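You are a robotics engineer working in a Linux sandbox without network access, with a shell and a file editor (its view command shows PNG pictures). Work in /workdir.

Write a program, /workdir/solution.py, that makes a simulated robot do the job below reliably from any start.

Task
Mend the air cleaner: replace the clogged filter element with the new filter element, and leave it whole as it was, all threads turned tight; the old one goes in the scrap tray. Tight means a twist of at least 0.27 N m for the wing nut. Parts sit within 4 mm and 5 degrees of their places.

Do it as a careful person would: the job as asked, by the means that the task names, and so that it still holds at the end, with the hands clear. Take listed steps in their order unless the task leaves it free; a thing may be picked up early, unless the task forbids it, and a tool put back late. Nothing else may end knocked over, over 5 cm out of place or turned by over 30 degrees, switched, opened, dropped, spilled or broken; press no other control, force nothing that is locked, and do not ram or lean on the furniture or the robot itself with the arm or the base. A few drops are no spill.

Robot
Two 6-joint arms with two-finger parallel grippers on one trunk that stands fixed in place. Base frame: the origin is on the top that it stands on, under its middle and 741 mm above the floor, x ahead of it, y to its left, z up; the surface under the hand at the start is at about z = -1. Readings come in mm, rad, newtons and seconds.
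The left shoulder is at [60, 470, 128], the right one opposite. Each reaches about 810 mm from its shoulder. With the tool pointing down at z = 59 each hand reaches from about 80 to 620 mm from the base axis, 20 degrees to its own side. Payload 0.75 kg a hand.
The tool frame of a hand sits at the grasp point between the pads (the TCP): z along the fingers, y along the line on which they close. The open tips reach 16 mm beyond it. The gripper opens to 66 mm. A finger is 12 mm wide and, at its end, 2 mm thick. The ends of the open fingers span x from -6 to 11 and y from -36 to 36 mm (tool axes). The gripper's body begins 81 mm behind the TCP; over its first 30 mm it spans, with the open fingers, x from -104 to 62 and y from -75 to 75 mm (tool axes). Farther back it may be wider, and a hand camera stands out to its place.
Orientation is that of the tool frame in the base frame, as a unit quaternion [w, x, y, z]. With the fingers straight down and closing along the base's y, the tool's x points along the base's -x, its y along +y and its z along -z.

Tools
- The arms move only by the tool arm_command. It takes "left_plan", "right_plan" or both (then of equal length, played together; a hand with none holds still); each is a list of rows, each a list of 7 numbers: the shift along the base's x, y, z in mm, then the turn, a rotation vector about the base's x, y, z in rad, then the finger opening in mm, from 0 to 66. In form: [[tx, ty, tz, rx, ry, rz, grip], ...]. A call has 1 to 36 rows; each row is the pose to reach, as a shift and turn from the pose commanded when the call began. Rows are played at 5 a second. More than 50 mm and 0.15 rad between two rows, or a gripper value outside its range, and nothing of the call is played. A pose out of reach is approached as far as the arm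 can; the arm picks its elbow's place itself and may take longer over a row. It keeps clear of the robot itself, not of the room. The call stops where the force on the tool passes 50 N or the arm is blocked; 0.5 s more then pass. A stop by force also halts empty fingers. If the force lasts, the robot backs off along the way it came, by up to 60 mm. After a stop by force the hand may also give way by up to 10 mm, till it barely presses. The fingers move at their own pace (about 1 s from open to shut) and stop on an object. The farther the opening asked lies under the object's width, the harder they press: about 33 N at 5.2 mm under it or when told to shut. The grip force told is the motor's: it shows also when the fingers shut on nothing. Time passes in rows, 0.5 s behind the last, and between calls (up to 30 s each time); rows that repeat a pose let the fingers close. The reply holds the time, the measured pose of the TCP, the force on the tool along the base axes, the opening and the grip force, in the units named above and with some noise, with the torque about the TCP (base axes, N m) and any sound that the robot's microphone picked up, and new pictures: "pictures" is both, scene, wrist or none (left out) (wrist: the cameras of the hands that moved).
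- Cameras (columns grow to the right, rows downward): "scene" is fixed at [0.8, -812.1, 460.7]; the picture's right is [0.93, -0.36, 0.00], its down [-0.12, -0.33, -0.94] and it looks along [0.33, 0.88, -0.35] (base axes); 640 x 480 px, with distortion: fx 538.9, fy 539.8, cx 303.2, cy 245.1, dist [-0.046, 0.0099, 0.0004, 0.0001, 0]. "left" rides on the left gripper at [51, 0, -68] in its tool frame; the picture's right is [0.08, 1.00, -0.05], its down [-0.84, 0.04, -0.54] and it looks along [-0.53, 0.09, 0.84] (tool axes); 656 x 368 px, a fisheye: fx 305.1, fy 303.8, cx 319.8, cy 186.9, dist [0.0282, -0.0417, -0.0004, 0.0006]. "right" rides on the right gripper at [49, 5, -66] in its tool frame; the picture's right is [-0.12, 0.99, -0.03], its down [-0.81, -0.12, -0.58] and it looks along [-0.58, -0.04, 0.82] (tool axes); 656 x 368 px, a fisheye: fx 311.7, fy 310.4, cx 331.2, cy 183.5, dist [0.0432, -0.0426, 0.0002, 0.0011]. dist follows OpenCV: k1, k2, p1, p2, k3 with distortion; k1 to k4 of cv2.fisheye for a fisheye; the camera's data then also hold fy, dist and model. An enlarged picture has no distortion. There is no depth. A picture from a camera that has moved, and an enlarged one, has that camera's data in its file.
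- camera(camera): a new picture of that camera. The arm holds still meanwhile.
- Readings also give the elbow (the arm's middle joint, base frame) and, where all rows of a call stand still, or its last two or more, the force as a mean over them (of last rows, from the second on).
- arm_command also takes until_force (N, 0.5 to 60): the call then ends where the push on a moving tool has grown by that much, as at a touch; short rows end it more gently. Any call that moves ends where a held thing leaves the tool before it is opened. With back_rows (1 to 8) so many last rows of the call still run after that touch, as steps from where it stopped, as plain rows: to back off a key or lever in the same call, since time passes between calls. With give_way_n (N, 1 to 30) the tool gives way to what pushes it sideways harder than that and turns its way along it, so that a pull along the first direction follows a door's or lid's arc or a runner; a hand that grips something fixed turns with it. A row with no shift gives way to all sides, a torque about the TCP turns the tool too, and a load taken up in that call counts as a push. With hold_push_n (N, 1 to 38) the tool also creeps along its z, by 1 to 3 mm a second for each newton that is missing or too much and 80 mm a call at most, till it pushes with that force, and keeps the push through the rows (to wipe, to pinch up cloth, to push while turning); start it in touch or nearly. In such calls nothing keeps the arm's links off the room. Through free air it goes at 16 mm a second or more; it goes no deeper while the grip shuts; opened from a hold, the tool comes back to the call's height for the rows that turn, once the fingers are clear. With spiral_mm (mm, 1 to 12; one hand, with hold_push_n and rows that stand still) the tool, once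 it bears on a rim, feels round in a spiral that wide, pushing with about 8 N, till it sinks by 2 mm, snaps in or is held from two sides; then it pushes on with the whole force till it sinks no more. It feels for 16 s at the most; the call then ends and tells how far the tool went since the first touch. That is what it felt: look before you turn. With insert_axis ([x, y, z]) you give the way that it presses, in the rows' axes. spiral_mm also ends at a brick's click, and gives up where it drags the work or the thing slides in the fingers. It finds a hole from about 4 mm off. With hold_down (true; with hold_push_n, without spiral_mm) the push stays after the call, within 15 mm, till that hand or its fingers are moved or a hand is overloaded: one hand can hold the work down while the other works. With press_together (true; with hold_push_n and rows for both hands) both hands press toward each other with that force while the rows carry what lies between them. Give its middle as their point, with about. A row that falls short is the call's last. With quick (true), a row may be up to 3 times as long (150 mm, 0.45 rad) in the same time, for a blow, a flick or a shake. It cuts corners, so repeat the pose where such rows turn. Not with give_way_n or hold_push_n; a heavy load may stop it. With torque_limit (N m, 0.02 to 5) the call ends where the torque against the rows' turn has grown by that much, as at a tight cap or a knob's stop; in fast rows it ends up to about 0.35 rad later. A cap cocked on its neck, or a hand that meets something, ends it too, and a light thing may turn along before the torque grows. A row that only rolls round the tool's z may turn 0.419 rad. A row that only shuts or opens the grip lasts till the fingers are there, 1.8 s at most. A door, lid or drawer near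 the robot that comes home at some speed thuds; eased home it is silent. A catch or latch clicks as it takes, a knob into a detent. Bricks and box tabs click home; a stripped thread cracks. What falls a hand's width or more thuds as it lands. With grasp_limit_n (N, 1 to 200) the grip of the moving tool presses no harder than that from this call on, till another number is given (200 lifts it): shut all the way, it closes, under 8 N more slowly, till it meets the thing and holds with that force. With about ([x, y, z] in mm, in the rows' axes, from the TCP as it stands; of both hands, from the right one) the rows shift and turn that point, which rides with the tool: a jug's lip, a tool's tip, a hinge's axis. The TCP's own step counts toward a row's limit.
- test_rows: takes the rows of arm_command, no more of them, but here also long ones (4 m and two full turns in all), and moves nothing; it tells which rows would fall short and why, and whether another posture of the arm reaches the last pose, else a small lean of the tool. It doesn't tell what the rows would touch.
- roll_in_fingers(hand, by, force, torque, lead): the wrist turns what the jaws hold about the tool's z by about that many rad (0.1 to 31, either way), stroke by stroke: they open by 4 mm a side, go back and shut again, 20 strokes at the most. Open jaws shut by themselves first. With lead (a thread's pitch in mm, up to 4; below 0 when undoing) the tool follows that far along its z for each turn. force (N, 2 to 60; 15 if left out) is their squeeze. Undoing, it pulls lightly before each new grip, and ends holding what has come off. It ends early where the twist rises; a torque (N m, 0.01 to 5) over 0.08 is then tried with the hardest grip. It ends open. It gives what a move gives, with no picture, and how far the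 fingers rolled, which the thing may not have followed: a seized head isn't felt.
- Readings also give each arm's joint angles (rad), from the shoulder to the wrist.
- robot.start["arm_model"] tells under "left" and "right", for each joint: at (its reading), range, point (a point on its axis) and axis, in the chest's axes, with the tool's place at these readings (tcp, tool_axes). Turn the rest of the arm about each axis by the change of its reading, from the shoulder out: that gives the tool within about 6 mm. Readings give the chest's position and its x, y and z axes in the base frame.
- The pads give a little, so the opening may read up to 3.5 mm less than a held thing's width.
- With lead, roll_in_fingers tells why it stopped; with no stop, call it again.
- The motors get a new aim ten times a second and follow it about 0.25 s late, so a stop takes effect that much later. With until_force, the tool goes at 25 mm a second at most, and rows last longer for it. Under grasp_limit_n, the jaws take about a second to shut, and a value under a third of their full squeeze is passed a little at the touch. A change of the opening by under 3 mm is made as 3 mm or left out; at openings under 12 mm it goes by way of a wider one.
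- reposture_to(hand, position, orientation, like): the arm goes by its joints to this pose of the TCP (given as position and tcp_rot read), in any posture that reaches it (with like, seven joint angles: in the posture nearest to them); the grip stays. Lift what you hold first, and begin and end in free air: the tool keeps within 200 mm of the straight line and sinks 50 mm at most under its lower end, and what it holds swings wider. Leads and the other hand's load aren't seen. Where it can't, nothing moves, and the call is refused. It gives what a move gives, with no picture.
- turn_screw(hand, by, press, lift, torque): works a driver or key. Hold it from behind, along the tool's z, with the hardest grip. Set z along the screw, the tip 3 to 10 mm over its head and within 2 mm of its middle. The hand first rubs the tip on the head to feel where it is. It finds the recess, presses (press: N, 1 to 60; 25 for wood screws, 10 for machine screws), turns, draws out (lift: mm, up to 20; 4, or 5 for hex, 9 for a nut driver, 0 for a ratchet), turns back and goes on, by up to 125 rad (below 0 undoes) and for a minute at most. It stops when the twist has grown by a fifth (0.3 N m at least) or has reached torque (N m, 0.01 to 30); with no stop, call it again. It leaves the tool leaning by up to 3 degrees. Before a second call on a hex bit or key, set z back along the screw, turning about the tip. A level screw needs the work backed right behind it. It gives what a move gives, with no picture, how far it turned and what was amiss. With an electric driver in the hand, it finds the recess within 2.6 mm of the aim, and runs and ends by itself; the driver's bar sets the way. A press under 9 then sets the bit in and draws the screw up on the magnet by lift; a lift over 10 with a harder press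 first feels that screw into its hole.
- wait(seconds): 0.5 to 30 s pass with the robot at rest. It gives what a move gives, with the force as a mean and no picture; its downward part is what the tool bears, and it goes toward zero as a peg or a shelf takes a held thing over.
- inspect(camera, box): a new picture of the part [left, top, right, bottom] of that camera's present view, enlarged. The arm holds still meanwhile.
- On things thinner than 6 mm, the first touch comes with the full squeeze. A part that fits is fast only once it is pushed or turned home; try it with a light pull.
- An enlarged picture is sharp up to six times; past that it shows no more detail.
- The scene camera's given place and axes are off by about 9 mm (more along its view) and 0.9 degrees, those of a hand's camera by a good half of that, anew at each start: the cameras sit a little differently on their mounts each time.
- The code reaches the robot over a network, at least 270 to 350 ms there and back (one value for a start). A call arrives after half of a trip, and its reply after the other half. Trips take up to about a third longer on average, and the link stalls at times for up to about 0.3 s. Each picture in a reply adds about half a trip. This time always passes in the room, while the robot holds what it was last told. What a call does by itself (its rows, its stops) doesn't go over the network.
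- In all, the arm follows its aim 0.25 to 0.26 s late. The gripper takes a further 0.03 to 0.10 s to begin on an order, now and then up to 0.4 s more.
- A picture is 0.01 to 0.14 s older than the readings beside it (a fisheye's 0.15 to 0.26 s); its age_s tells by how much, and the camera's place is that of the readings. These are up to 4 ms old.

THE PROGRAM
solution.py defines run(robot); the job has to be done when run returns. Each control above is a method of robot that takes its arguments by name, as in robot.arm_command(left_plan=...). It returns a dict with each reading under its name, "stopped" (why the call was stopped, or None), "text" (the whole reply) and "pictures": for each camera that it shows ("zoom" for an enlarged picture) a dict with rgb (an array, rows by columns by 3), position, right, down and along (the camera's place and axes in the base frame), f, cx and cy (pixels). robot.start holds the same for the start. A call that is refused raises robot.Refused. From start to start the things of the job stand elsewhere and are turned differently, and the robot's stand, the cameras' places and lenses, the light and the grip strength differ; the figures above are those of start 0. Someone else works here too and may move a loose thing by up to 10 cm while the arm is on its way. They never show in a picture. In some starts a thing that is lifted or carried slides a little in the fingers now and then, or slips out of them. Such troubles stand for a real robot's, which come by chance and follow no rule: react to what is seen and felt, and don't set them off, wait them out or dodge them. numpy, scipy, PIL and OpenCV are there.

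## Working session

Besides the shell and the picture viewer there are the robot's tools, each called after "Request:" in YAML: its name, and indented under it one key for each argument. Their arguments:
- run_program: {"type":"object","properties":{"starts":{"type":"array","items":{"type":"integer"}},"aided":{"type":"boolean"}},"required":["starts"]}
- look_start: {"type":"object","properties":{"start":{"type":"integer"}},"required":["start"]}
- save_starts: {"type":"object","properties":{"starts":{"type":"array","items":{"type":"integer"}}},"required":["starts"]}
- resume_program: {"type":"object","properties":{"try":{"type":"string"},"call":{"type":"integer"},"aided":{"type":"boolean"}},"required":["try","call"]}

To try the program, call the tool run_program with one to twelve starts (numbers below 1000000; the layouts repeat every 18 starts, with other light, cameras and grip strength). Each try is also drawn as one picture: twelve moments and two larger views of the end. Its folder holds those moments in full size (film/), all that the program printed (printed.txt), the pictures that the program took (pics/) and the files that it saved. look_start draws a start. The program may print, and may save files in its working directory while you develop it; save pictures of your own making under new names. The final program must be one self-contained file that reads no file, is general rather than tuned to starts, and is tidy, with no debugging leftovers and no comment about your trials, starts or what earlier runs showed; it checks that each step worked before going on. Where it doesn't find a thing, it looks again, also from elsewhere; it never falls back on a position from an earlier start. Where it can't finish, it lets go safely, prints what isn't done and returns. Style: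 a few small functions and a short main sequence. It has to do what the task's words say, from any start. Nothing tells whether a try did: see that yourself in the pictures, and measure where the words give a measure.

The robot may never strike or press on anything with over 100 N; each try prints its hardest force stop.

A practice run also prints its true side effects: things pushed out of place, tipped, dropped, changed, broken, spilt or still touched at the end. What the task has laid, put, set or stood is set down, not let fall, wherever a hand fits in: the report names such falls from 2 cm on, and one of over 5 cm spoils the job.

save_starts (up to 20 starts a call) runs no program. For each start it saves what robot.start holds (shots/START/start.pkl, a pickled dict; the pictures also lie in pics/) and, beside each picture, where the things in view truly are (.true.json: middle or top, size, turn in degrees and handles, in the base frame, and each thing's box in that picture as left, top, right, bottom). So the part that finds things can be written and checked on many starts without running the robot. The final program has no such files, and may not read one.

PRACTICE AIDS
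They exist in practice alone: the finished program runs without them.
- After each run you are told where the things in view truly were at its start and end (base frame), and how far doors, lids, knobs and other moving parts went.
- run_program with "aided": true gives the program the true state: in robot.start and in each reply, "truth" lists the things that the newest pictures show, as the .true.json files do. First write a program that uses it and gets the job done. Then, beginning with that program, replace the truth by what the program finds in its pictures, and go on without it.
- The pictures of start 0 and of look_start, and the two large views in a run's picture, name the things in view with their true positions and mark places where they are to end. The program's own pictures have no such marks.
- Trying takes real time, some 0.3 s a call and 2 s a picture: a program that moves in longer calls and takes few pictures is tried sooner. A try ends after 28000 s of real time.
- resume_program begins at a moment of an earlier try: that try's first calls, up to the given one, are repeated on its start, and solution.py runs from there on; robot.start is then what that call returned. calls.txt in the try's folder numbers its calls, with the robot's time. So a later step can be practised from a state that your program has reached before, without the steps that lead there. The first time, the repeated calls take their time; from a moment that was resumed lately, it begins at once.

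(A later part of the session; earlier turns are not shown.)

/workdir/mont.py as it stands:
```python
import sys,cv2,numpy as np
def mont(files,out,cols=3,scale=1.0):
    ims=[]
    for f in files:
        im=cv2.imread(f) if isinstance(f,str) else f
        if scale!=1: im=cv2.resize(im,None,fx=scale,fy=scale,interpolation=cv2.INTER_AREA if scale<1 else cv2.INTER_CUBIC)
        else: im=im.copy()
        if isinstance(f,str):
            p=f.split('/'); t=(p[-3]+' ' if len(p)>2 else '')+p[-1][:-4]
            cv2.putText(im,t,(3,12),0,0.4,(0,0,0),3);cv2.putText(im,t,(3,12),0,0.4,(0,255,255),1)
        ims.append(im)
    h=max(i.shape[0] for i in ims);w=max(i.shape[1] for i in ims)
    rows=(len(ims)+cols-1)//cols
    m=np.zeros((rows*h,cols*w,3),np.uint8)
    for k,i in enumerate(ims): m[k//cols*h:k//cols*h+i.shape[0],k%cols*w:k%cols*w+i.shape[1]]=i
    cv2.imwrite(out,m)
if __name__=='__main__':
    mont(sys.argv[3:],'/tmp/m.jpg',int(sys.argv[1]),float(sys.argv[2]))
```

```bash
cd /workdir; grep -v -e sight -e fingers runs/014_start16/log.txt | cut -c1-140 | awk 'NR<=22 || NR>=62' | head -75; grep -e corrected -e pull -e gripped runs/014_start5/log.txt | cut -c1-100;  python3 mont.py 4 0.5 $(ls runs/014_start16/dbg/*clogged*.jpg | head -4)
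```

```text
#1 c4 t5 rough [ 292. -182.  140.] 0.51
#18 c41 t75 cal left [ 0.09 -0.33  0.51  1.18 -0.23  1.14] [-1.11  6.02  7.62] [-0.06 -0.46  0.01]
#19 c41 t75 cal right [-1.98 -0.61 -0.04  5.16 -0.29  3.27] [-2.98  2.03  3.02] [-0.14 -0.46  0.03]
#20 c41 t75 cleaner [ 316.43 -123.14  148.3 ] size 149.01 rms 1.09
#21 c44 t80 tray [353.02 223.55  32.28]
#22 c46 t80 spotted new element [ 216.   -264.      0.28] 0.73
#23 c51 t92 measured new element 0.87 [ 218.05 -263.77   -1.08] [ 2.05  0.23 -1.36] 0.56
   truth new filter element [215.0, -268.0, 19.0] yaw -7.0 tilt 0 [-3.0, 42.0]
CHECKPOINT cal call 51
#24 c54 t97 nut 0.52 [0.  0.  0.7] 77.92
   truth wing nut [313.0, -126.0, 166.0] yaw -101.0 tilt 0 [155.0, 177.0]
#25 c57 t107   corrected 1 [ 0.47 -0.96 -0.97  0.89  1.   -0.33]
#26 c59 t110 gripped 13.8 2.72
#27 c62 t122 pull 3 0.18 -22.1
#28 c65 t124 nut 0.56 [ 0.   0.  -0.7] 178.76
   truth wing nut [313.0, -126.0, 167.0] yaw 178.0 tilt 0 [156.0, 178.0]
#29 c68 t135   corrected 2 [ 0.19 -0.36  1.46  0.77  0.33 -0.24]
#30 c70 t138 gripped 13.9 0.96
#31 c74 t150 pull 8 1.69 -21.3
#32 c77 t152 nut 0.63 [0.4 0.  0.7] 27.5
   truth wing nut [313.0, -126.0, 167.0] yaw 27.0 tilt 0 [157.0, 178.0]
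#33 c79 t161   corrected 1 [ 1.15 -0.77  0.18 -0.48 -0.44 -0.06]
#63 c170 t340 pull 11 6.09 2.4
#64 c171 t340 nut 0.49 [0.8 0.  4.9] 30.37
   truth wing nut [313.0, -126.0, 171.0] yaw -150.0 tilt 0 [160.0, 182.0]
  ! c172 t342 stopped in row 3 (right hand): the held thing left the tool; the commanded pose is now the measured one ['stopped in row 3 (ri
#65 c174 t344 nut 0.61 [0.8 0.  4.2] 24.64
   truth wing nut [313.0, -126.0, 171.0] yaw -156.0 tilt 0 [160.0, 182.0]
#66 c181 t358   corrected 6 [ 1.05  0.79  1.05  1.05 -0.13  0.32]
#67 c183 t361 gripped 13.9 0.5
#68 c187 t373 pull 8 0.28 -16.7
#69 c190 t376 nut 0.66 [0.  0.  4.2] 25.78
   truth wing nut [313.0, -126.0, 172.0] yaw 27.0 tilt 0 [161.0, 183.0]
#70 c194 t387   corrected 3 [-0.53 -1.29 -1.55 -0.1   0.61 -0.05]
#71 c196 t390 gripped 13.7 0.48
#72 c198 t398 pull 3 9.25 -2.2
#73 c199 t398 nut 0.29 [-0.8 -0.4 16.1] 27.5
   truth wing nut [311.0, -127.0, 182.0] yaw -152.0 tilt 4 [169.0, 194.0]
#74 c202 t402 held wing nut 0.61 13.7 [ 5.65  0.08 19.56] [-1.   -0.25  3.06  0.15  5.02 -0.1 ]
   truth wing nut [308.0, -128.0, 202.0] yaw -153.0 tilt 6 [189.0, 215.0]
CHECKPOINT off call 202
#75 c206 t413 free lid [ 276.   -574.      0.28] 27.5
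#76 c206 t413 free sealing washer [ 284.   -390.      0.28] 20.27
#77 c206 t413 free wing nut [  84.   -246.      0.28] 13.03
#78 c206 t413 places
#79 c209 t420 held wing nut 0.43 13.7 [ 5.07  0.   19.17] [-0.59 -0.08 -0.38 -0.09 -2.43 14.21]
   truth wing nut [80.0, -258.0, 40.0] yaw 80.0 tilt 1 [29.0, 51.0]
#80 c214 t428   corrected 4 [ 0.47  0.48  0.72 -0.65  0.25 -0.44]
#81 c221 t439 lowered -7.0 -3.46 24.4 -1.4
#82 c229 t454 measured sealing washer 0.78 [ 316.54 -122.62  148.87] [0.11 0.52 0.57] 1.0
   truth sealing washer [313.0, -125.0, 150.0] yaw -101.0 tilt 0 [146.0, 155.0]
#83 c229 t454 grasp sealing washer right lean 0.0 cost 0.01 [ 0.96  0.28  1.42 -0.07  1.46 -0.01]
#84 c230 t457   corrected 0 [-1.62  1.57  1.99  0.05 -0.25  0.49]
#85 c234 t463   corrected 3 [-0.19  0.19  0.95 -0.31 -0.18  0.8 ]
#86 c238 t468 held sealing washer 0.83 26.7 [ 2.67  0.04 19.34] [-1.41 -0.28  2.13 -0.34 -4.23  0.01]
   truth sealing washer [312.0, -126.0, 184.0] yaw -100.0 tilt 0 [180.0, 189.0]
#87 c242 t476 held sealing washer 0.76 26.7 [ 2.66  0.07 19.15] [-0.02  0.03 -0.19 -0.17 -0.63  0.  ]
   truth sealing washer [278.0, -391.0, 34.0] yaw -140.0 tilt 4 [28.0, 40.0]
#88 c244 t479   corrected 1 [ 1.86  1.12  1.89 -0.71  0.07 -0.21]
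#89 c251 t489 lowered -7.0 -3.48 16.1 0.3
CHECKPOINT parked_sea call 254
#90 c259 t504 measured lid 0.86 [ 316.48 -122.89  118.74] [0.05 0.25 0.12] 0.24
   truth air cleaner lid [313.0, -125.0, 131.0] yaw -101.0 tilt 0 [117.0, 146.0]
#91 c259 t504 grasp lid right lean 0.0 cost 0.02 [ 0.97  0.29  1.46 -0.09  1.41  0.  ]
#92 c261 t508   corrected 1 [-1.46  0.27 -2.61  0.26 -0.11 -0.27]
#93 c263 t511   corrected 1 [-0.66  0.81  0.68  0.72  0.71  0.05]
#94 c267 t518 held lid 0.89 47.7 [ 3.45  0.62 32.48] [-0.25 -0.27  0.7  -0.08 -0.28  0.  ]
   truth air cleaner lid [314.0, -125.0, 189.0] yaw -102.0 tilt 1 [173.0, 204.0]
#95 c271 t528 held lid 0.89 47.5 [ 3.47  0.14 33.87] [ 0.02 -0.48  1.39  1.16 -0.47  0.  ]
   truth air cleaner lid [273.0, -578.0, 42.0] yaw 180.0 tilt 1 [26.0, 58.0]
#96 c273 t532   corrected 1 [ 1.63  1.    1.07 -0.47  0.15 -0.06]
#97 c279 t539 lowered -4.5 -2.03 11.9 -0.1
CHECKPOINT parked_lid call 282
#98 c288 t560 measured clogged element 0.23 [ 311.93 -115.63   87.65] [-4.5   7.52  5.51] 4.07
   truth clogged filter element [313.0, -126.0, 102.0] yaw -101.0 tilt 0 [80.0, 124.0]
#24 c62 t112   corrected 7 [ 4.98  2.6   1.57 -0.49 -0.42  0.59]
#25 c65 t116 gripped 13.2 1.02
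#26 c70 t131 pull 11 -0.09 -10.5
#28 c81 t150   corrected 7 [-0.1   0.91  3.02  0.91  0.48  0.06]
#29 c84 t153 gripped 25.2 0.43
#31 c94 t166   corrected 7 [-1.53  2.64  4.24  0.99  0.89  0.04]
#32 c97 t169 gripped 13.0 0.41
#33 c101 t180 pull 8 3.58 -21.5
```

View /tmp/m.jpg

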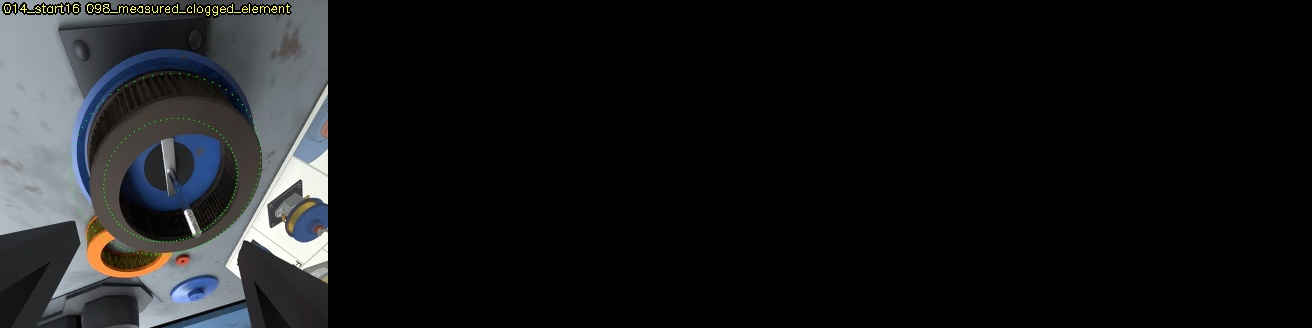

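```bash
cd /workdir && cat build.sh && wc -l src/* && cat src/a_base.py src/b_see.py
```

```text
cd /workdir; cat src/[a-y]_*.py > lib.py; cat src/[a-z]_*.py > solution.py; python3 -c "import solution"
  106 src/a_base.py
  255 src/b_see.py
  217 src/c_kin.py
  113 src/d_find.py
  166 src/e_cell.py
  219 src/f_handle.py
  115 src/g_nut.py
   65 src/y_debug.py
   21 src/z_main.py
 1277 total
"""Replace the filter element of the air cleaner.

Lengths are in mm and angles in rad. The parts' shapes are given in design units; the
factor from those to mm is measured at each start, together with the arms' own errors.
"""
import cv2
import numpy as np
from scipy.ndimage import gaussian_filter1d, map_coordinates
from scipy.optimize import least_squares
from scipy.spatial.transform import Rotation

UP = np.array([0.0, 0.0, 1.0])
DOWN = np.diag([-1.0, 1.0, -1.0])


class Trouble(Exception):
    """A step did not work."""


# ---------------------------------------------------------------- geometry

def turn(vector):
    return cv2.Rodrigues(np.asarray(vector, float))[0]


def turn_of(matrix):
    return Rotation.from_matrix(matrix).as_rotvec()


def rot_y(angle):
    c, s = np.cos(angle), np.sin(angle)
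    return np.array([[c, 0, s], [0, 1, 0], [-s, 0, c]])


def rot_z(angle):
    c, s = np.cos(angle), np.sin(angle)
    return np.array([[c, -s, 0], [s, c, 0], [0, 0, 1]])


def length(vector):
    return np.linalg.norm(vector, axis=-1)


def unit(vector):
    return vector / (length(vector)[..., None] + 1e-12)


def flat_distance(a, b):
    return length(np.asarray(a)[..., :2] - np.asarray(b)[..., :2])


def bearing(vector):
    return np.arctan2(vector[1], vector[0])


def wrap(angle, period=2 * np.pi):
    return (angle + period / 2) % period - period / 2


def box(middle, half, step):
    """Places on a grid about the middle."""
    ticks = [np.arange(-int(h / step), int(h / step) + 1) * step for h in half]
    return middle + np.stack(np.meshgrid(*ticks), -1).reshape(-1, 3)


def rings(profile, count=16):
    """Points on coaxial circles given as (radius, height)."""
    angles = np.linspace(0, 2 * np.pi, count, endpoint=False)
    return np.array([(r * np.cos(a), r * np.sin(a), z) for r, z in profile for a in angles])


class Pose:
    """A rigid placement: place p and axes R."""

    def __init__(self, p=(0, 0, 0), R=np.eye(3)):
        self.p, self.R = np.array(p, float), np.array(R, float)

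    def __matmul__(self, other):
        return Pose(self.p + self.R @ other.p, self.R @ other.R)

    def __call__(self, points):
        return self.p + np.asarray(points, float) @ self.R.T

    def inverse(self):
        return Pose(-self.R.T @ self.p, self.R.T)

    def shifted(self, shift):
        return Pose(self.p + shift, self.R)

    def raised(self, height):
        return self.shifted(UP * height)

    def nudged(self, step):
        return Pose(self.p + step[:3], turn(step[3:]) @ self.R)

    def step_to(self, other):
        return np.r_[other.p - self.p, turn_of(other.R @ self.R.T)]

    @property
    def tilt(self):
        return np.arccos(np.clip(self.R[2, 2], -1, 1))

    @property
    def yaw(self):
        return bearing(self.R[:, 0])


# ---------------------------------------------------------------- pictures

class View:
    """A picture together with the pose of the camera that took it."""

    def __init__(self, picture, pose=None):
        self.rgb = picture["rgb"]
        self.focal = np.array([picture["f"], picture.get("fy", picture["f"])])
        self.middle = np.array([picture["cx"], picture["cy"]])
        self.model, self.dist = picture.get("model"), picture.get("dist")
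        self.pose = pose or told_pose(picture)
        self.size = np.array(self.rgb.shape[1::-1])
        self.clear = np.pad(np.ones(self.size[::-1] - 6, np.uint8), 3)
        self.features = {}

    def project(self, points):
        local = (np.asarray(points, float) - self.pose.p) @ self.pose.R
        side = length(local[..., :2]) + 1e-9
        if self.model == "fisheye":
            t = np.minimum(np.arctan2(side, local[..., 2]), 1.4)
            out = t * (1 + sum(k * t ** (2 * i + 2) for i, k in enumerate(self.dist)))
        else:
            out = side / np.maximum(local[..., 2], 0.1 * side)
        return local[..., :2] * (out / side)[..., None] * self.focal + self.middle

    def hide(self, points):
        """Mark what lies behind the hull of these points as unseen."""
        cv2.fillConvexPoly(self.clear, cv2.convexHull(self.project(points).astype(np.int32)), 0)

    def shows(self, pixels):
        column, row = np.moveaxis(np.clip(pixels, 0, self.size - 1).astype(int), -1, 0)
        return self.clear[row, column] > 0

    def reduced(self, factor):
        """The same view with fewer pixels."""
        size = tuple(int(n // factor) for n in self.size)
        share = size[0] / self.size[0]
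        cx, cy = (self.middle + 0.5) * share - 0.5
        rgb = cv2.resize(self.rgb, size, interpolation=cv2.INTER_AREA)
        view = View({"rgb": rgb, "f": self.focal[0] * share, "cx": cx, "cy": cy}, self.pose)
        view.clear &= cv2.resize(self.clear, size)
        return view

    def feature(self, name):
        """A map that is high on things of the named look."""
        if name not in self.features:
            r, g, b = cv2.split(cv2.GaussianBlur(self.rgb.astype(np.float32), (0, 0), 0.8))
            self.features[name] = FEATURES[name](r, g, b)
        return self.features[name]

    def sample(self, name, pixels):
        return sample(self.feature(name), pixels)


def grain(*channels):
    """The way that edges run, as a complex number of twice their normal's angle; 0 where plain."""
    slopes = [cv2.GaussianBlur(np.log(c + 15), (0, 0), 2) for c in channels]
    slopes = [cv2.Sobel(c, -1, 1, 0) + 1j * cv2.Sobel(c, -1, 0, 1) for c in slopes]
    return sum(s ** 2 for s in slopes) / (sum(abs(s) ** 2 for s in slopes) + 0.012)


def above_median(image):
    return image - np.median(image)


def clutter(*channels):
    """Over 1 where the picture is too coloured, too dark or too bright to show the bare table."""
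    r, g, b = (np.log(c + 15) for c in channels)
    colour = np.hypot(above_median(r - g), above_median(b - g))
    return np.max([colour / 0.25, above_median(g) / 0.33, above_median(-g) / 0.6], 0)


FEATURES = {
    "grain": grain,
    "r": lambda r, g, b: r,
    "g": lambda r, g, b: g,
    "b": lambda r, g, b: b,
    "blue": lambda r, g, b: (b - r) / (b + r + 30),
    "red": lambda r, g, b: (r - np.maximum(g, b)) / (r + np.maximum(g, b) + 30),
    "dark": lambda r, g, b: -0.5 * above_median(np.log(np.max([r, g, b], 0) + 10)),
    "clutter": clutter,
}


def told_pose(picture):
    axes = np.array([picture["right"], picture["down"], picture["along"]]).T
    return Pose(picture["position"], Rotation.from_matrix(axes).as_matrix())


def sample(image, pixels):
    return map_coordinates(image, [pixels[..., 1], pixels[..., 0]], order=1, mode="nearest")


class Outline:
    """Points on a thing's edges, with the way along each edge and the way out of the thing.

    Of a hull, only the points on the silhouette count. With faces (the normals of the two
    faces that meet in each point), a point counts where one of them is turned to the camera.
    """

    def __init__(self, points, along, out, feature=None, hull=False, faces=None, sharp=True):
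        self.points, self.along, self.out = points, along, out
        self.feature, self.hull, self.faces, self.sharp = feature, hull, faces, sharp

    def facing(self, view, pose):
        if self.faces is None:
            return np.ones(len(self.points), bool)
        sight = pose.inverse()(view.pose.p) - self.points
        first, second = ((self.faces * sight[:, None]).sum(2) > 0).T
        return (first != second) | (first & self.sharp)

    def seen(self, view, pose):
        """The points that can show, their pixels and their outward normals in the picture."""
        pixels = view.project(pose(self.points))
        tangent = view.project(pose(self.points + 0.01 * self.along)) - pixels
        normal = unit(tangent[:, ::-1] * [1, -1])
        keep = view.shows(pixels) & self.facing(view, pose)
        if self.hull:
            out = pixels - pixels.mean(0)
            corners = cv2.convexHull(pixels.astype(np.float32), returnPoints=False)[:, 0]
            keep &= np.isin(np.arange(len(pixels)), corners)
        else:
            out = view.project(pose(self.points + 0.01 * self.out)) - pixels
        normal *= np.where((normal * out).sum(1) < 0, -1, 1)[:, None]
        return self.points[keep], pixels[keep], normal[keep]


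def circles(profile, feature, scale=1.0, hull=True, count=96):
    """Outline of coaxial circles given as (radius, height); a negative radius is a bore."""
    angle = np.linspace(0, 2 * np.pi, count, endpoint=False)
    radial = np.c_[np.cos(angle), np.sin(angle), 0 * angle]
    points = np.vstack([radial * abs(r) + UP * z for r, z in profile]) * scale
    out = np.vstack([radial * np.sign(r) for r, _ in profile])
    return Outline(points, np.cross(UP, out), out, feature, hull)


def lines(segments, feature, scale=1.0, spacing=0.8):
    """Outline of straight edges given as (start, end, way out)."""
    points, along, out = [], [], []
    for start, end, way in segments:
        start, end = np.array(start, float), np.array(end, float)
        count = max(2, int(length(end - start) / spacing))
        for share in np.linspace(0, 1, count + 2)[1:-1]:
            points.append(start + (end - start) * share)
            along.append(unit(end - start))
            out.append(way)
    return Outline(np.array(points) * scale, np.array(along), np.array(out, float), feature)


def prism(corners, depth, scale, spacing=1.3):
    """Outline of a prism with rounded sides; its corners run counter-clockwise about depth."""
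    corners, depth = np.array(corners, float), np.array(depth, float)
    sides = np.roll(corners, -1, 0) - corners
    normals, axis = unit(np.cross(sides, depth)), unit(depth)
    rows = []
    for corner, side, normal, before in zip(corners, sides, normals, np.roll(normals, 1, 0)):
        for start, run, other in ((corner, side, -axis), (corner + depth, side, axis), (corner, depth, before)):
            count = max(1, round(length(run) / spacing))
            rows += [(start + run * (i + 0.5) / count, unit(run), normal, (normal, other), run is side)
                     for i in range(count)]
    points, along, out, faces, sharp = map(np.array, zip(*rows))
    return Outline(points * scale, along, out, faces=faces, sharp=sharp)


def find_edges(view, feature, pixels, normals, reach):
    """Along each normal, the offset of the edge where the feature falls, and whether there is one.

    Colour is blurrier than brightness, so a near search goes by the plain contrast.
    """
    offsets = np.arange(-reach - 3, reach + 3.01, 0.5)
    spots = pixels[:, None] + normals[:, None] * offsets[:, None]

    def fall_of(name):
        return -2 * gaussian_filter1d(view.sample(name, spots), 1.2, axis=1, order=1)

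    fall = fall_of(feature or "g")
    found = fall.max(1) > 0.012
    if reach <= 4 or feature is None:
        fall = length(np.stack([fall_of(name) for name in ("r", "g", "b")], -1))
        found = (found | (feature is None)) & (fall.max(1) > 2.5)
    best = np.clip((fall * (1 - 0.5 * (offsets / offsets[-1]) ** 2)).argmax(1), 1, len(offsets) - 2)
    before, peak, after = (fall[np.arange(len(best)), best + i] for i in (-1, 0, 1))
    fine = np.clip((before - after) / (2 * np.minimum(before - 2 * peak + after, -1e-9)), -1, 1)
    offset = offsets[best] + 0.5 * fine
    return offset, found & (abs(offset) < reach)


class Fit:
    """A pose found in pictures, the share of the outline that matched, and its information."""

    def __init__(self, pose, match, information):
        self.pose, self.match, self.information = pose, match, information


def fit_outlines(views, outlines, guess, spread, reaches=(24, 16, 10, 6, 4, 3, 2)):
    """Move the guess till the outlines lie on edges; spread tells how far it may be off."""
    pose, prior = guess, np.diag(1 / np.asarray(spread, float) ** 2)
    for reach in reaches:
        slopes, misses, found = [], [], []
        for view in views:
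            for outline in outlines:
                points, pixels, normals = outline.seen(view, pose)
                offset, there = find_edges(view, outline.feature, pixels, normals, reach)
                moved = [view.project(pose.nudged(1e-4 * e)(points)) - pixels for e in np.eye(6)]
                slopes.append(1e4 * (np.array(moved) * normals).sum(2).T)
                misses.append(offset)
                found.append(there)
        slopes, misses, found = np.vstack(slopes), np.hstack(misses), np.hstack(found)
        step, back = np.zeros(6), pose.step_to(guess)
        for width in reach * np.array([1, 0.5, 0.3, 0.2, 0.15, 0.15]):
            weight = found / (1 + ((misses - slopes @ step) / (2 * width)) ** 2) ** 2 / (5 * width) ** 2
            information = slopes.T @ (slopes * weight[:, None])
            step = np.linalg.solve(information + prior, slopes.T @ (weight * misses) + prior @ back)
        pose = pose.nudged(step)
    matched = found & (abs(misses - slopes @ step) < 1.2)
    return Fit(pose, matched.sum() / max(len(matched), 30), information)



def best_poses(views, outlines, turns, places, count=1):
    """Of all turns at all places, those where the outlines run along edges best, with their scores."""
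    scores = np.zeros((len(turns), len(places)))
    for view in views:
        for score, axes in zip(scores, turns):
            facing = [o.facing(view, Pose(places.mean(0), axes)) for o in outlines]
            points = np.vstack([o.points[keep] for o, keep in zip(outlines, facing)]) @ axes.T
            along = np.vstack([o.along[keep] for o, keep in zip(outlines, facing)]) @ axes.T
            middle = places.mean(0) + points
            normal = unit(view.project(middle + 0.01 * along) - view.project(middle)) @ [1j, -1]
            pixels = view.project(places[:, None] + points)
            score += (view.sample("grain", pixels) * normal.conj() ** 2 * view.shows(pixels)).real.mean(1)
    best = zip(*np.unravel_index(np.argsort(-scores, None)[:count], scores.shape))
    return [(Pose(places[j], turns[i]), scores[i, j] / len(views)) for i, j in best]


def evidence(views, feature, level, points):
    """For each point, from 1 where the views show the feature to -1 where they don't; 0 if unseen."""
    votes, seen = 0, 0
    for view in views:
        pixels = view.project(points)
        known = view.shows(pixels)
        votes += known * np.clip((view.sample(feature, pixels) - level) / 0.04, -1, 1)
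        seen += known
    return votes / np.maximum(seen, 1)


def best_place(views, places, feature, level, inside, outside):
    """The place where the points inside show the feature and those outside don't, and its score."""
    scores = np.array([sign * evidence(views, feature, level, places[:, None] + points).mean(1)
                       for points, sign in ((inside, 1), (outside, -1))])
    total = scores.mean(0) + scores.min(0)
    best = total.argmax()
    alike = (total > total[best] - 0.02) & (length(places - places[best]) < length(inside[:, :2]).max())
    return places[alike].mean(0), scores[:, best].min()
```

```bash
cd /workdir && cat src/c_kin.py src/d_find.py
```

```text
# ---------------------------------------------------------------- arms

UPPER_ARM, FOREARM, HAND, ELBOW_SET = 305.85, 300.0, 199.8, 0.196
TIP_X, TIP_Z = 4.0, 16.0
TIPS = np.array([TIP_X, 0, TIP_Z])  # middle of the finger tips in the tool frame
PADS = TIPS - [0, 0, 4]
FINGER = np.array([(10, 0, 17), (10, 3, 17), (-2, 0, 17), (-30, 6, -55), (-30, 45, -55), (19, 36, -28),
                   (24, 48, -50)])


def forward(shoulder, q):
    """Pose of the tool for six joint angles."""
    base = rot_z(q[0])
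    forearm = base @ rot_y(q[1] + q[2])
    tool = forearm @ rot_z(q[3]) @ rot_y(q[4]) @ rot_z(q[5])
    elbow = shoulder + UPPER_ARM * (base @ rot_y(q[1] + ELBOW_SET))[:, 2]
    return Pose(elbow + FOREARM * forearm[:, 2] + HAND * tool[:, 2], tool)


def inverse(shoulder, pose):
    """Joint angles, elbow up, for a pose of the tool; out of reach, the arm is stretched."""
    wrist = pose.p - HAND * pose.R[:, 2] - shoulder
    cosine = (wrist @ wrist - UPPER_ARM ** 2 - FOREARM ** 2) / (2 * UPPER_ARM * FOREARM)
    bend = np.arccos(np.clip(cosine, -1, 1))
    upper = np.arctan2(length(wrist[:2]), wrist[2])
    upper -= np.arctan2(FOREARM * np.sin(bend), UPPER_ARM + FOREARM * np.cos(bend))
    m = (rot_z(bearing(wrist)) @ rot_y(upper + bend)).T @ pose.R
    return np.array([bearing(wrist), upper - ELBOW_SET, bend + ELBOW_SET, np.arctan2(m[1, 2], m[0, 2]),
                     np.arccos(np.clip(m[2, 2], -1, 1)), np.arctan2(m[2, 1], -m[2, 0])])


def slack(q):
    """The two ends of the band in which each joint rests off its command."""
    reach = UPPER_ARM * np.sin(q[1] + ELBOW_SET) + FOREARM * np.sin(q[1] + q[2])
    reach += 50 * np.sin(q[1] + q[2] + q[4])
    middle = np.array([0, 0.063 * (reach - 92), 6.5, 0, 0, 0]) / 1000
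    half = np.array([2.5, 4.5 + 0.031 * reach, 8.5, 2.8, 4, 3]) / 1000
    return np.array([middle - half, middle + half])


def finger_edges(opening, rise=22):
    """The fingers' edges that the hand's camera sees, in the tool frame."""
    edges = []
    for side in (1, -1):
        near = np.array([TIP_X + 5, side * opening / 2, TIP_Z])
        far, outer = near - [10, 0, 0], near + [0, side * 1.5, 0]
        edges += [(outer + rise * np.array([0.17, 0.5 * side, -1]), outer, (1, 0, 0)),
                  (near, far, (0, -side, 0)),
                  (far, far + rise * np.array([-0.38, 0.1 * side, -1]), (0, -side, 0))]
    return edges


class Arm:
    """One arm with its hand and camera; poses are true ones, as far as it is calibrated."""

    def __init__(self, robot, name):
        self.robot, self.name = robot, name
        self.side = 1 if name == "left" else -1
        self.shoulder = np.add(robot.start["arm_model"][name]["point"][1], robot.start["chest position"])
        self.offsets, self.mount_error = np.zeros(6), np.zeros(6)
        self.read(robot.start)
        self.lag, self.slack_error = np.zeros(6), np.zeros((2, 6))
        self.grip = self.opening
        self.load = self.held = None  # the part in the fingers, and its pose in the tool frame
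        self.lens = robot.start["pictures"][name]
        self.told_mount = forward(self.shoulder, self.q).inverse() @ told_pose(self.lens)

    def read(self, reply):
        w, *xyz = reply[self.name + "_tcp_rot"]
        told = Pose(reply[self.name + "_position"], Rotation.from_quat([*xyz, w]).as_matrix())
        self.q = inverse(self.shoulder, told)
        self.opening = reply[self.name + "_opening"]
        self.twist = np.dot(reply[self.name + "_moment"], told.R[:, 2])
        self.support = reply[self.name + "_wrist_force"][2]
        self.reply = reply

    @property
    def pose(self):
        return forward(self.shoulder, self.q + self.offsets)

    @property
    def mount(self):
        return self.told_mount.nudged(self.mount_error)

    def joints(self, pose):
        return inverse(self.shoulder, pose) - self.offsets

    def reaches(self, pose, bend=0.5):
        q = self.joints(pose)
        return (bend < q[2] - ELBOW_SET < 2.5 and q[1] < 1.15 and abs(q[3]) < 1.4
                and 0.3 < q[4] < 2.13 and abs(q[5]) < 2.9)

    def command(self, targets, grip=None, contact=False, **options):
        """Pass through joint targets, leading each joint by the slack that it takes up."""
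        self.grip = self.grip if grip is None else float(np.clip(grip, 0, 66))
        before, lag, rows = self.q, self.lag, []
        for target in targets:
            low, high = slack(target) + self.slack_error
            ways = [target - before > 4e-4, before - target > 4e-4]
            margin = np.minimum((high - low) / 2, 0.007)
            led = np.select(ways, [low, high], np.clip(lag, low + margin, high - margin))
            if abs(led - lag).max() > 0.02:
                rows.append(before - led)
            rows.append(target - led)
            before, lag = np.where(ways[0] | ways[1], target, before), led
        if not all(self.play(part, **options) for part in np.array_split(rows, len(rows) // 36 + 1)):
            return False
        if not contact:
            self.slack_error += np.array([0.3, 0.5, 0.4, 0.2, 0.2, 0.2]) * (self.lag - lag) * ways
        return True

    def play(self, rows, **options):
        """Send joint commands; False if the call was cut short."""
        start = forward(self.shoulder, self.q - self.lag)
        plan = [[*start.step_to(forward(self.shoulder, row)), self.grip] for row in rows]
        self.read(self.robot.arm_command(**{self.name + "_plan": plan}, **options))
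        whole = not self.reply["stopped"] and "out of reach" not in self.reply["text"]
        self.lag = (self.q - rows[-1]) * whole
        if self.load:
            part = self.load
            part.pose = self.pose @ self.held
            if self.opening < 0.6 * part.width or "left the tool" in self.reply["text"]:
                self.load = None
                raise Trouble(f"the {part.name} slipped out of the fingers")
        return whole

    def path(self, pose, step):
        """Joint targets along the straight way from here to the pose."""
        first, last, here = self.q, self.joints(pose), self.pose
        targets = [first]
        for share in np.linspace(0, 1, 61)[1:]:
            axes = forward(self.shoulder, first + share * (last - first) + self.offsets).R
            targets.append(self.joints(Pose(here.p + share * (pose.p - here.p), axes)))
        targets = np.unwrap(targets, axis=0)
        poses = [forward(self.shoulder, q) for q in targets]
        steps = np.array([a.step_to(b) for a, b in zip(poses, poses[1:])])
        rows = np.r_[0, np.cumsum(np.maximum(length(steps[:, :3]) / step, length(steps[:, 3:]) / 0.115))]
        marks = np.linspace(0, rows[-1], int(rows[-1]) + 2)[1:]
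        return np.array([np.interp(marks, rows, joint) for joint in targets.T]).T

    def move(self, pose, grip=None, step=30, **options):
        return self.command(self.path(pose, step), grip, **options)

    def correct(self, pose, point=TIPS, flat=0.7, height=1.2, tries=8, **options):
        """Trim the pose with as few of the big joints as will do, since those stick the most."""
        allowed = np.array([flat, flat, height, 0.02, 0.02, 0.02])

        def frame(q):
            return forward(self.shoulder, q + self.offsets) @ Pose(point)

        for _ in range(tries):
            miss = frame(self.q).step_to(pose @ Pose(point)) / allowed
            if abs(miss).max() < 1 or _ == tries - 1: note("  corrected", _, miss * allowed * [1, 1, 1, 57, 57, 57])
            if abs(miss).max() < 1:
                return True
            slopes = np.array([frame(self.q).step_to(frame(self.q + 1e-4 * e)) / allowed for e in np.eye(6)]).T
            for held in ([0, 1, 2], [0, 1], [1, 2], [1], []):
                free = slopes * ~np.isin(np.arange(6), held) * 1e4
                change = np.linalg.lstsq(free, miss, rcond=1e-9)[0]
                if abs(miss - free @ change).max() < 0.75:
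                    break
            count = int(abs(change).max() / 0.03) + 1
            self.command(np.linspace(self.q, self.q + change, count + 1)[1:], **options)
        return False

    def settle(self, pose, grip=None, step=30, **options):
        self.move(pose, grip, step)
        return self.correct(pose, **options)

    def set_grip(self, grip, **options):
        """Move the fingers and wait till they are at rest."""
        self.grip = float(np.clip(grip, 0, 66))
        for _ in range(4):
            before = self.opening
            self.read(self.robot.arm_command(**{self.name + "_plan": [[0] * 6 + [self.grip]]}, **options))
            if min(abs(self.opening - before), abs(self.opening - self.grip)) < 1:
                break
        return self.opening

    def zoom(self, point, radius, masked=True):
        """An enlarged view of the ball of that radius about the point."""
        whole = View(self.lens, self.pose @ self.mount)
        half = whole.focal[0] * np.arcsin(min(0.75, radius / length(point - whole.pose.p)))
        half = max(half, 56)
        middle = np.clip(whole.project(point), [half, 20], whole.size - [half, 20])
        span = np.array([half, min(half, middle[1], whole.size[1] - middle[1])])
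        frame = [int(v) for v in np.r_[middle - span, middle + span]]
        picture = self.robot.inspect(camera=self.name, box=frame)["pictures"]["zoom"]
        told_tool = told_pose(picture) @ self.told_mount.inverse()
        tool = forward(self.shoulder, inverse(self.shoulder, told_tool) + self.offsets)
        view = View(picture, tool @ self.mount)
        view.tool, view.opening = tool, self.opening
        for side in (1, -1) if masked else ():
            view.hide(tool((FINGER + [0, self.opening / 2, 0]) * [1, side, 1]))
        return view

    def aimed(self, point, back, lean=0.0, roll=0.0, sway=0.0):
        """The tool's pose that far back from a point, leaning away from the shoulder."""
        axes = rot_z(bearing(point - self.shoulder)) @ turn([sway, -lean, 0]) @ DOWN @ rot_z(roll)
        return Pose(point - back * axes[:, 2], axes)

    def least_lean(self, point, back, bend=0.6):
        """The smallest lean at which the tool reaches that far back from the point."""
        for lean in np.arange(0, 1.0, 0.01):
            if self.reaches(self.aimed(point, back, lean), bend):
                return lean
        raise Trouble("a place is out of reach")

    def eased(self, pose, pivot=TIPS, bend=0.55):
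        """The pose, leant about a point of the tool by no more than it takes to reach it."""
        axis = np.cross(unit((pose.p - self.shoulder) * [1, 1, 0]), UP)
        for lean in sorted(np.arange(-80, 100) / 100, key=abs):
            leant = (pose @ Pose(pivot)).nudged(np.r_[0, 0, 0, lean * axis]) @ Pose(-pivot)
            if self.reaches(leant, bend):
                return leant
        raise Trouble("a place is out of reach")


# ---------------------------------------------------------------- the parts

# Design units. Heights on the cleaner count from the top of its lid; circles are (radius, height).
CLEANER = [(57, -57), (62.05, -45.3), (61, -24), (59.1, -15.2)]
WASHER = [(12.1, 0.5), (12.1, 7.5)]
WING = [(5.8, 8.6), (9.5, 16.8), (10.8, 17.6), (14.8, 17.6), (16.1, 16.5), (16.7, 11.5), (11, 2.5), (6.3, 1.3)]
STUD_TIP, THREAD_START, TABLE = 14.0, 12.0, -119.7
USUAL_SCALE = 1.17
TRAY_HEIGHT = 32  # mm


class Part:
    """A round part with its origin at its foot; pose is where it was last known to be."""

    def __init__(self, name, scale, levels, size, grasp, outlines, feature=None, inside=(), outside=()):
        self.name, self.outlines, self.feature = name, outlines, feature
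        self.seat, self.entry = levels
        self.radius, self.height = scale * np.array(size)
        self.grasp_offset, self.grasp_height, self.width = scale * np.array(grasp)
        self.inside, self.outside = scale * rings(inside), scale * rings(outside)
        self.pose = None

    def spot(self, views, places):
        """The likeliest of the places, and a score that is over 0.3 if the part seems to be there."""
        return best_place(views, places, self.feature, 0.15, self.inside, self.outside)

    def fit(self, views, guess, spread):
        return fit_outlines(views, self.outlines, guess, spread, (36, 24, 16, 10, 6, 4, 3, 2))

    def measure_held(self, view, held):
        """The part's pose in the tool frame, from a view given in that frame."""
        return self.fit([view], held, [4, 1, 4, 0.03, 0.1, 1e-3])

    def measure(self, views, around):
        """The part's pose in close views of where it lies."""
        place, _ = self.spot(views, box(around, (self.radius / 2 + 15,) * 2 + (0,), self.radius / 12))
        return self.fit(views, Pose(place), [8, 8, 8, 0.1, 0.1, 1e-3])


class Nut(Part):
    """The wing nut; it mirrors what is near, so it is known by its edges alone."""

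    def __init__(self, scale):
        bore = circles([(-2.94, 8.1), (-2.94, 0.6)], None, scale, False, 20)
        bore.faces = np.repeat([(UP, UP), (-UP, -UP)], 20, 0)
        hub = prism(rings([(6.5, 0.3)], 30), (0, 0, 8.1), scale)
        wings = [prism([(end * r, -1.7 * end, z) for r, z in WING], (0, 3.4 * end, 0), scale) for end in (1, -1)]
        super().__init__("wing nut", scale, (8, STUD_TIP), (17, 17.6), (0, 5, 12), [bore, hub, *wings])

    def measure(self, views, around):
        turns = [rot_z(a) for a in np.arange(0, np.pi, 0.16)]
        coarse = [view.reduced(4) for view in views]
        (rough, _), = best_poses(coarse, self.outlines, turns, box(around, (10, 10, 4), 2))
        turns = [rot_z(a) @ rough.R for a in np.arange(-0.12, 0.13, 0.06)]
        (guess, score), = best_poses([view.reduced(2) for view in views], self.outlines, turns,
                                     box(rough.p, (2, 2, 3), 1))
        fit = fit_outlines(views, self.outlines, guess, [1, 1, 1, 0.01, 0.01, 0.1], (6, 4, 3, 2))
        fit.match = score + 0.15
        return fit

    def measure_held(self, view, held):
        turns = [rot_y(b) @ held.R @ rot_z(a) for a in np.arange(-0.6, 0.61, 0.15) for b in (-0.25, 0, 0.25)]
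        (rough, _), = best_poses([view.reduced(3)], self.outlines, turns, box(held.p, (6, 0, 6), 1.2))
        turns = [rot_y(b) @ rough.R @ rot_z(a) for a in (-0.05, 0, 0.05) for b in np.arange(-0.25, 0.26, 0.05)]
        (guess, score), = best_poses([view], self.outlines, turns, box(rough.p, (6, 0.6, 4), 0.6))
        fit = fit_outlines([view], self.outlines, guess, [2, 1, 2, 0.02, 0.1, 0.1], (6, 4, 3, 2))
        fit.match = score + 0.15
        return fit


def make_parts(scale):
    def element(name, feature, inner):
        outlines = [circles([(54.3, 35.5)], feature, scale, False), circles([(-39.6, 35.5)], inner, scale, False)]
        return Part(name, scale, (-53.5, -45.3), (54.3, 35.5), (47, 24, 14), outlines, feature,
                    [(43, 35.5), (51, 35.5)], [(28, 35.5), (61, 35.5), (70, 35.5)])

    washer = Part("sealing washer", scale, (0, STUD_TIP), (12, 8), (0, 5, 23),
                  [circles(WASHER, "red", scale, count=48), circles([(-2.9, 8)], None, scale, False, 24)],
                  "red", [(6, 8), (10, 8)], [(17, 4), (21, 4)])
    lid = Part("lid", scale, (-24, STUD_TIP - 6), (61, 24), (0, 16.5, 40),
               [circles([(61, 0), (59.1, 8.8)], "blue", scale),
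                circles([(18.5, 24.2), (-2.9, 24.2)], None, scale, False, 24)],
               "blue", [(26, 11), (42, 10), (56, 9)], [(68, 4), (78, 4)])
    return Nut(scale), washer, lid, element("clogged element", "dark", None), element("new element", "red", "red")


def tray_in(views, height):
    """The middle of the tray's rim if the views show it whole, else None."""
    x, y = np.mgrid[-100:700:3, -750:750:3]
    places = np.dstack([x, y, np.full(x.shape, height)])
    count, blobs = cv2.connectedComponents((evidence(views, "red", 0.15, places) > 0.1).astype(np.uint8))
    for blob in range(1, count):
        points = places[blobs == blob][:, :2]
        middle, sides, _ = cv2.minAreaRect(points.astype(np.float32))
        if 155 < min(sides) and max(sides) < min(220, min(sides) + 18) and 9 * len(points) > 0.4 * np.prod(sides):
            return np.r_[middle, height]
    return None


def fit_fingers(views):
    """The true pose of the tool as the fingers show it in views from one place."""
    shifts = box(0, (14, 14, 16), 1.6) @ views[0].tool.R.T
    score, outlines = 0, [lines(finger_edges(view.opening), "dark") for view in views]
    for view, outline in zip(views, outlines):
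        points, _, normals = (part[::2] for part in outline.seen(view, view.tool))
        pixels = view.project(view.tool(points) + shifts[:, None])
        dark = cv2.GaussianBlur(view.feature("dark"), (0, 0), 3)
        contrast = sample(dark, pixels - 5 * normals) - sample(dark, pixels + 5 * normals)
        score += np.clip(contrast, -0.15, 0.15).mean(1)
    guess = views[0].tool.shifted(shifts[score.argmax()])
    return fit_outlines(views[:1], outlines[:1], guess, [2, 2, 2, 0.006, 0.006, 0.006], (10, 8, 6, 4, 3, 2))
```

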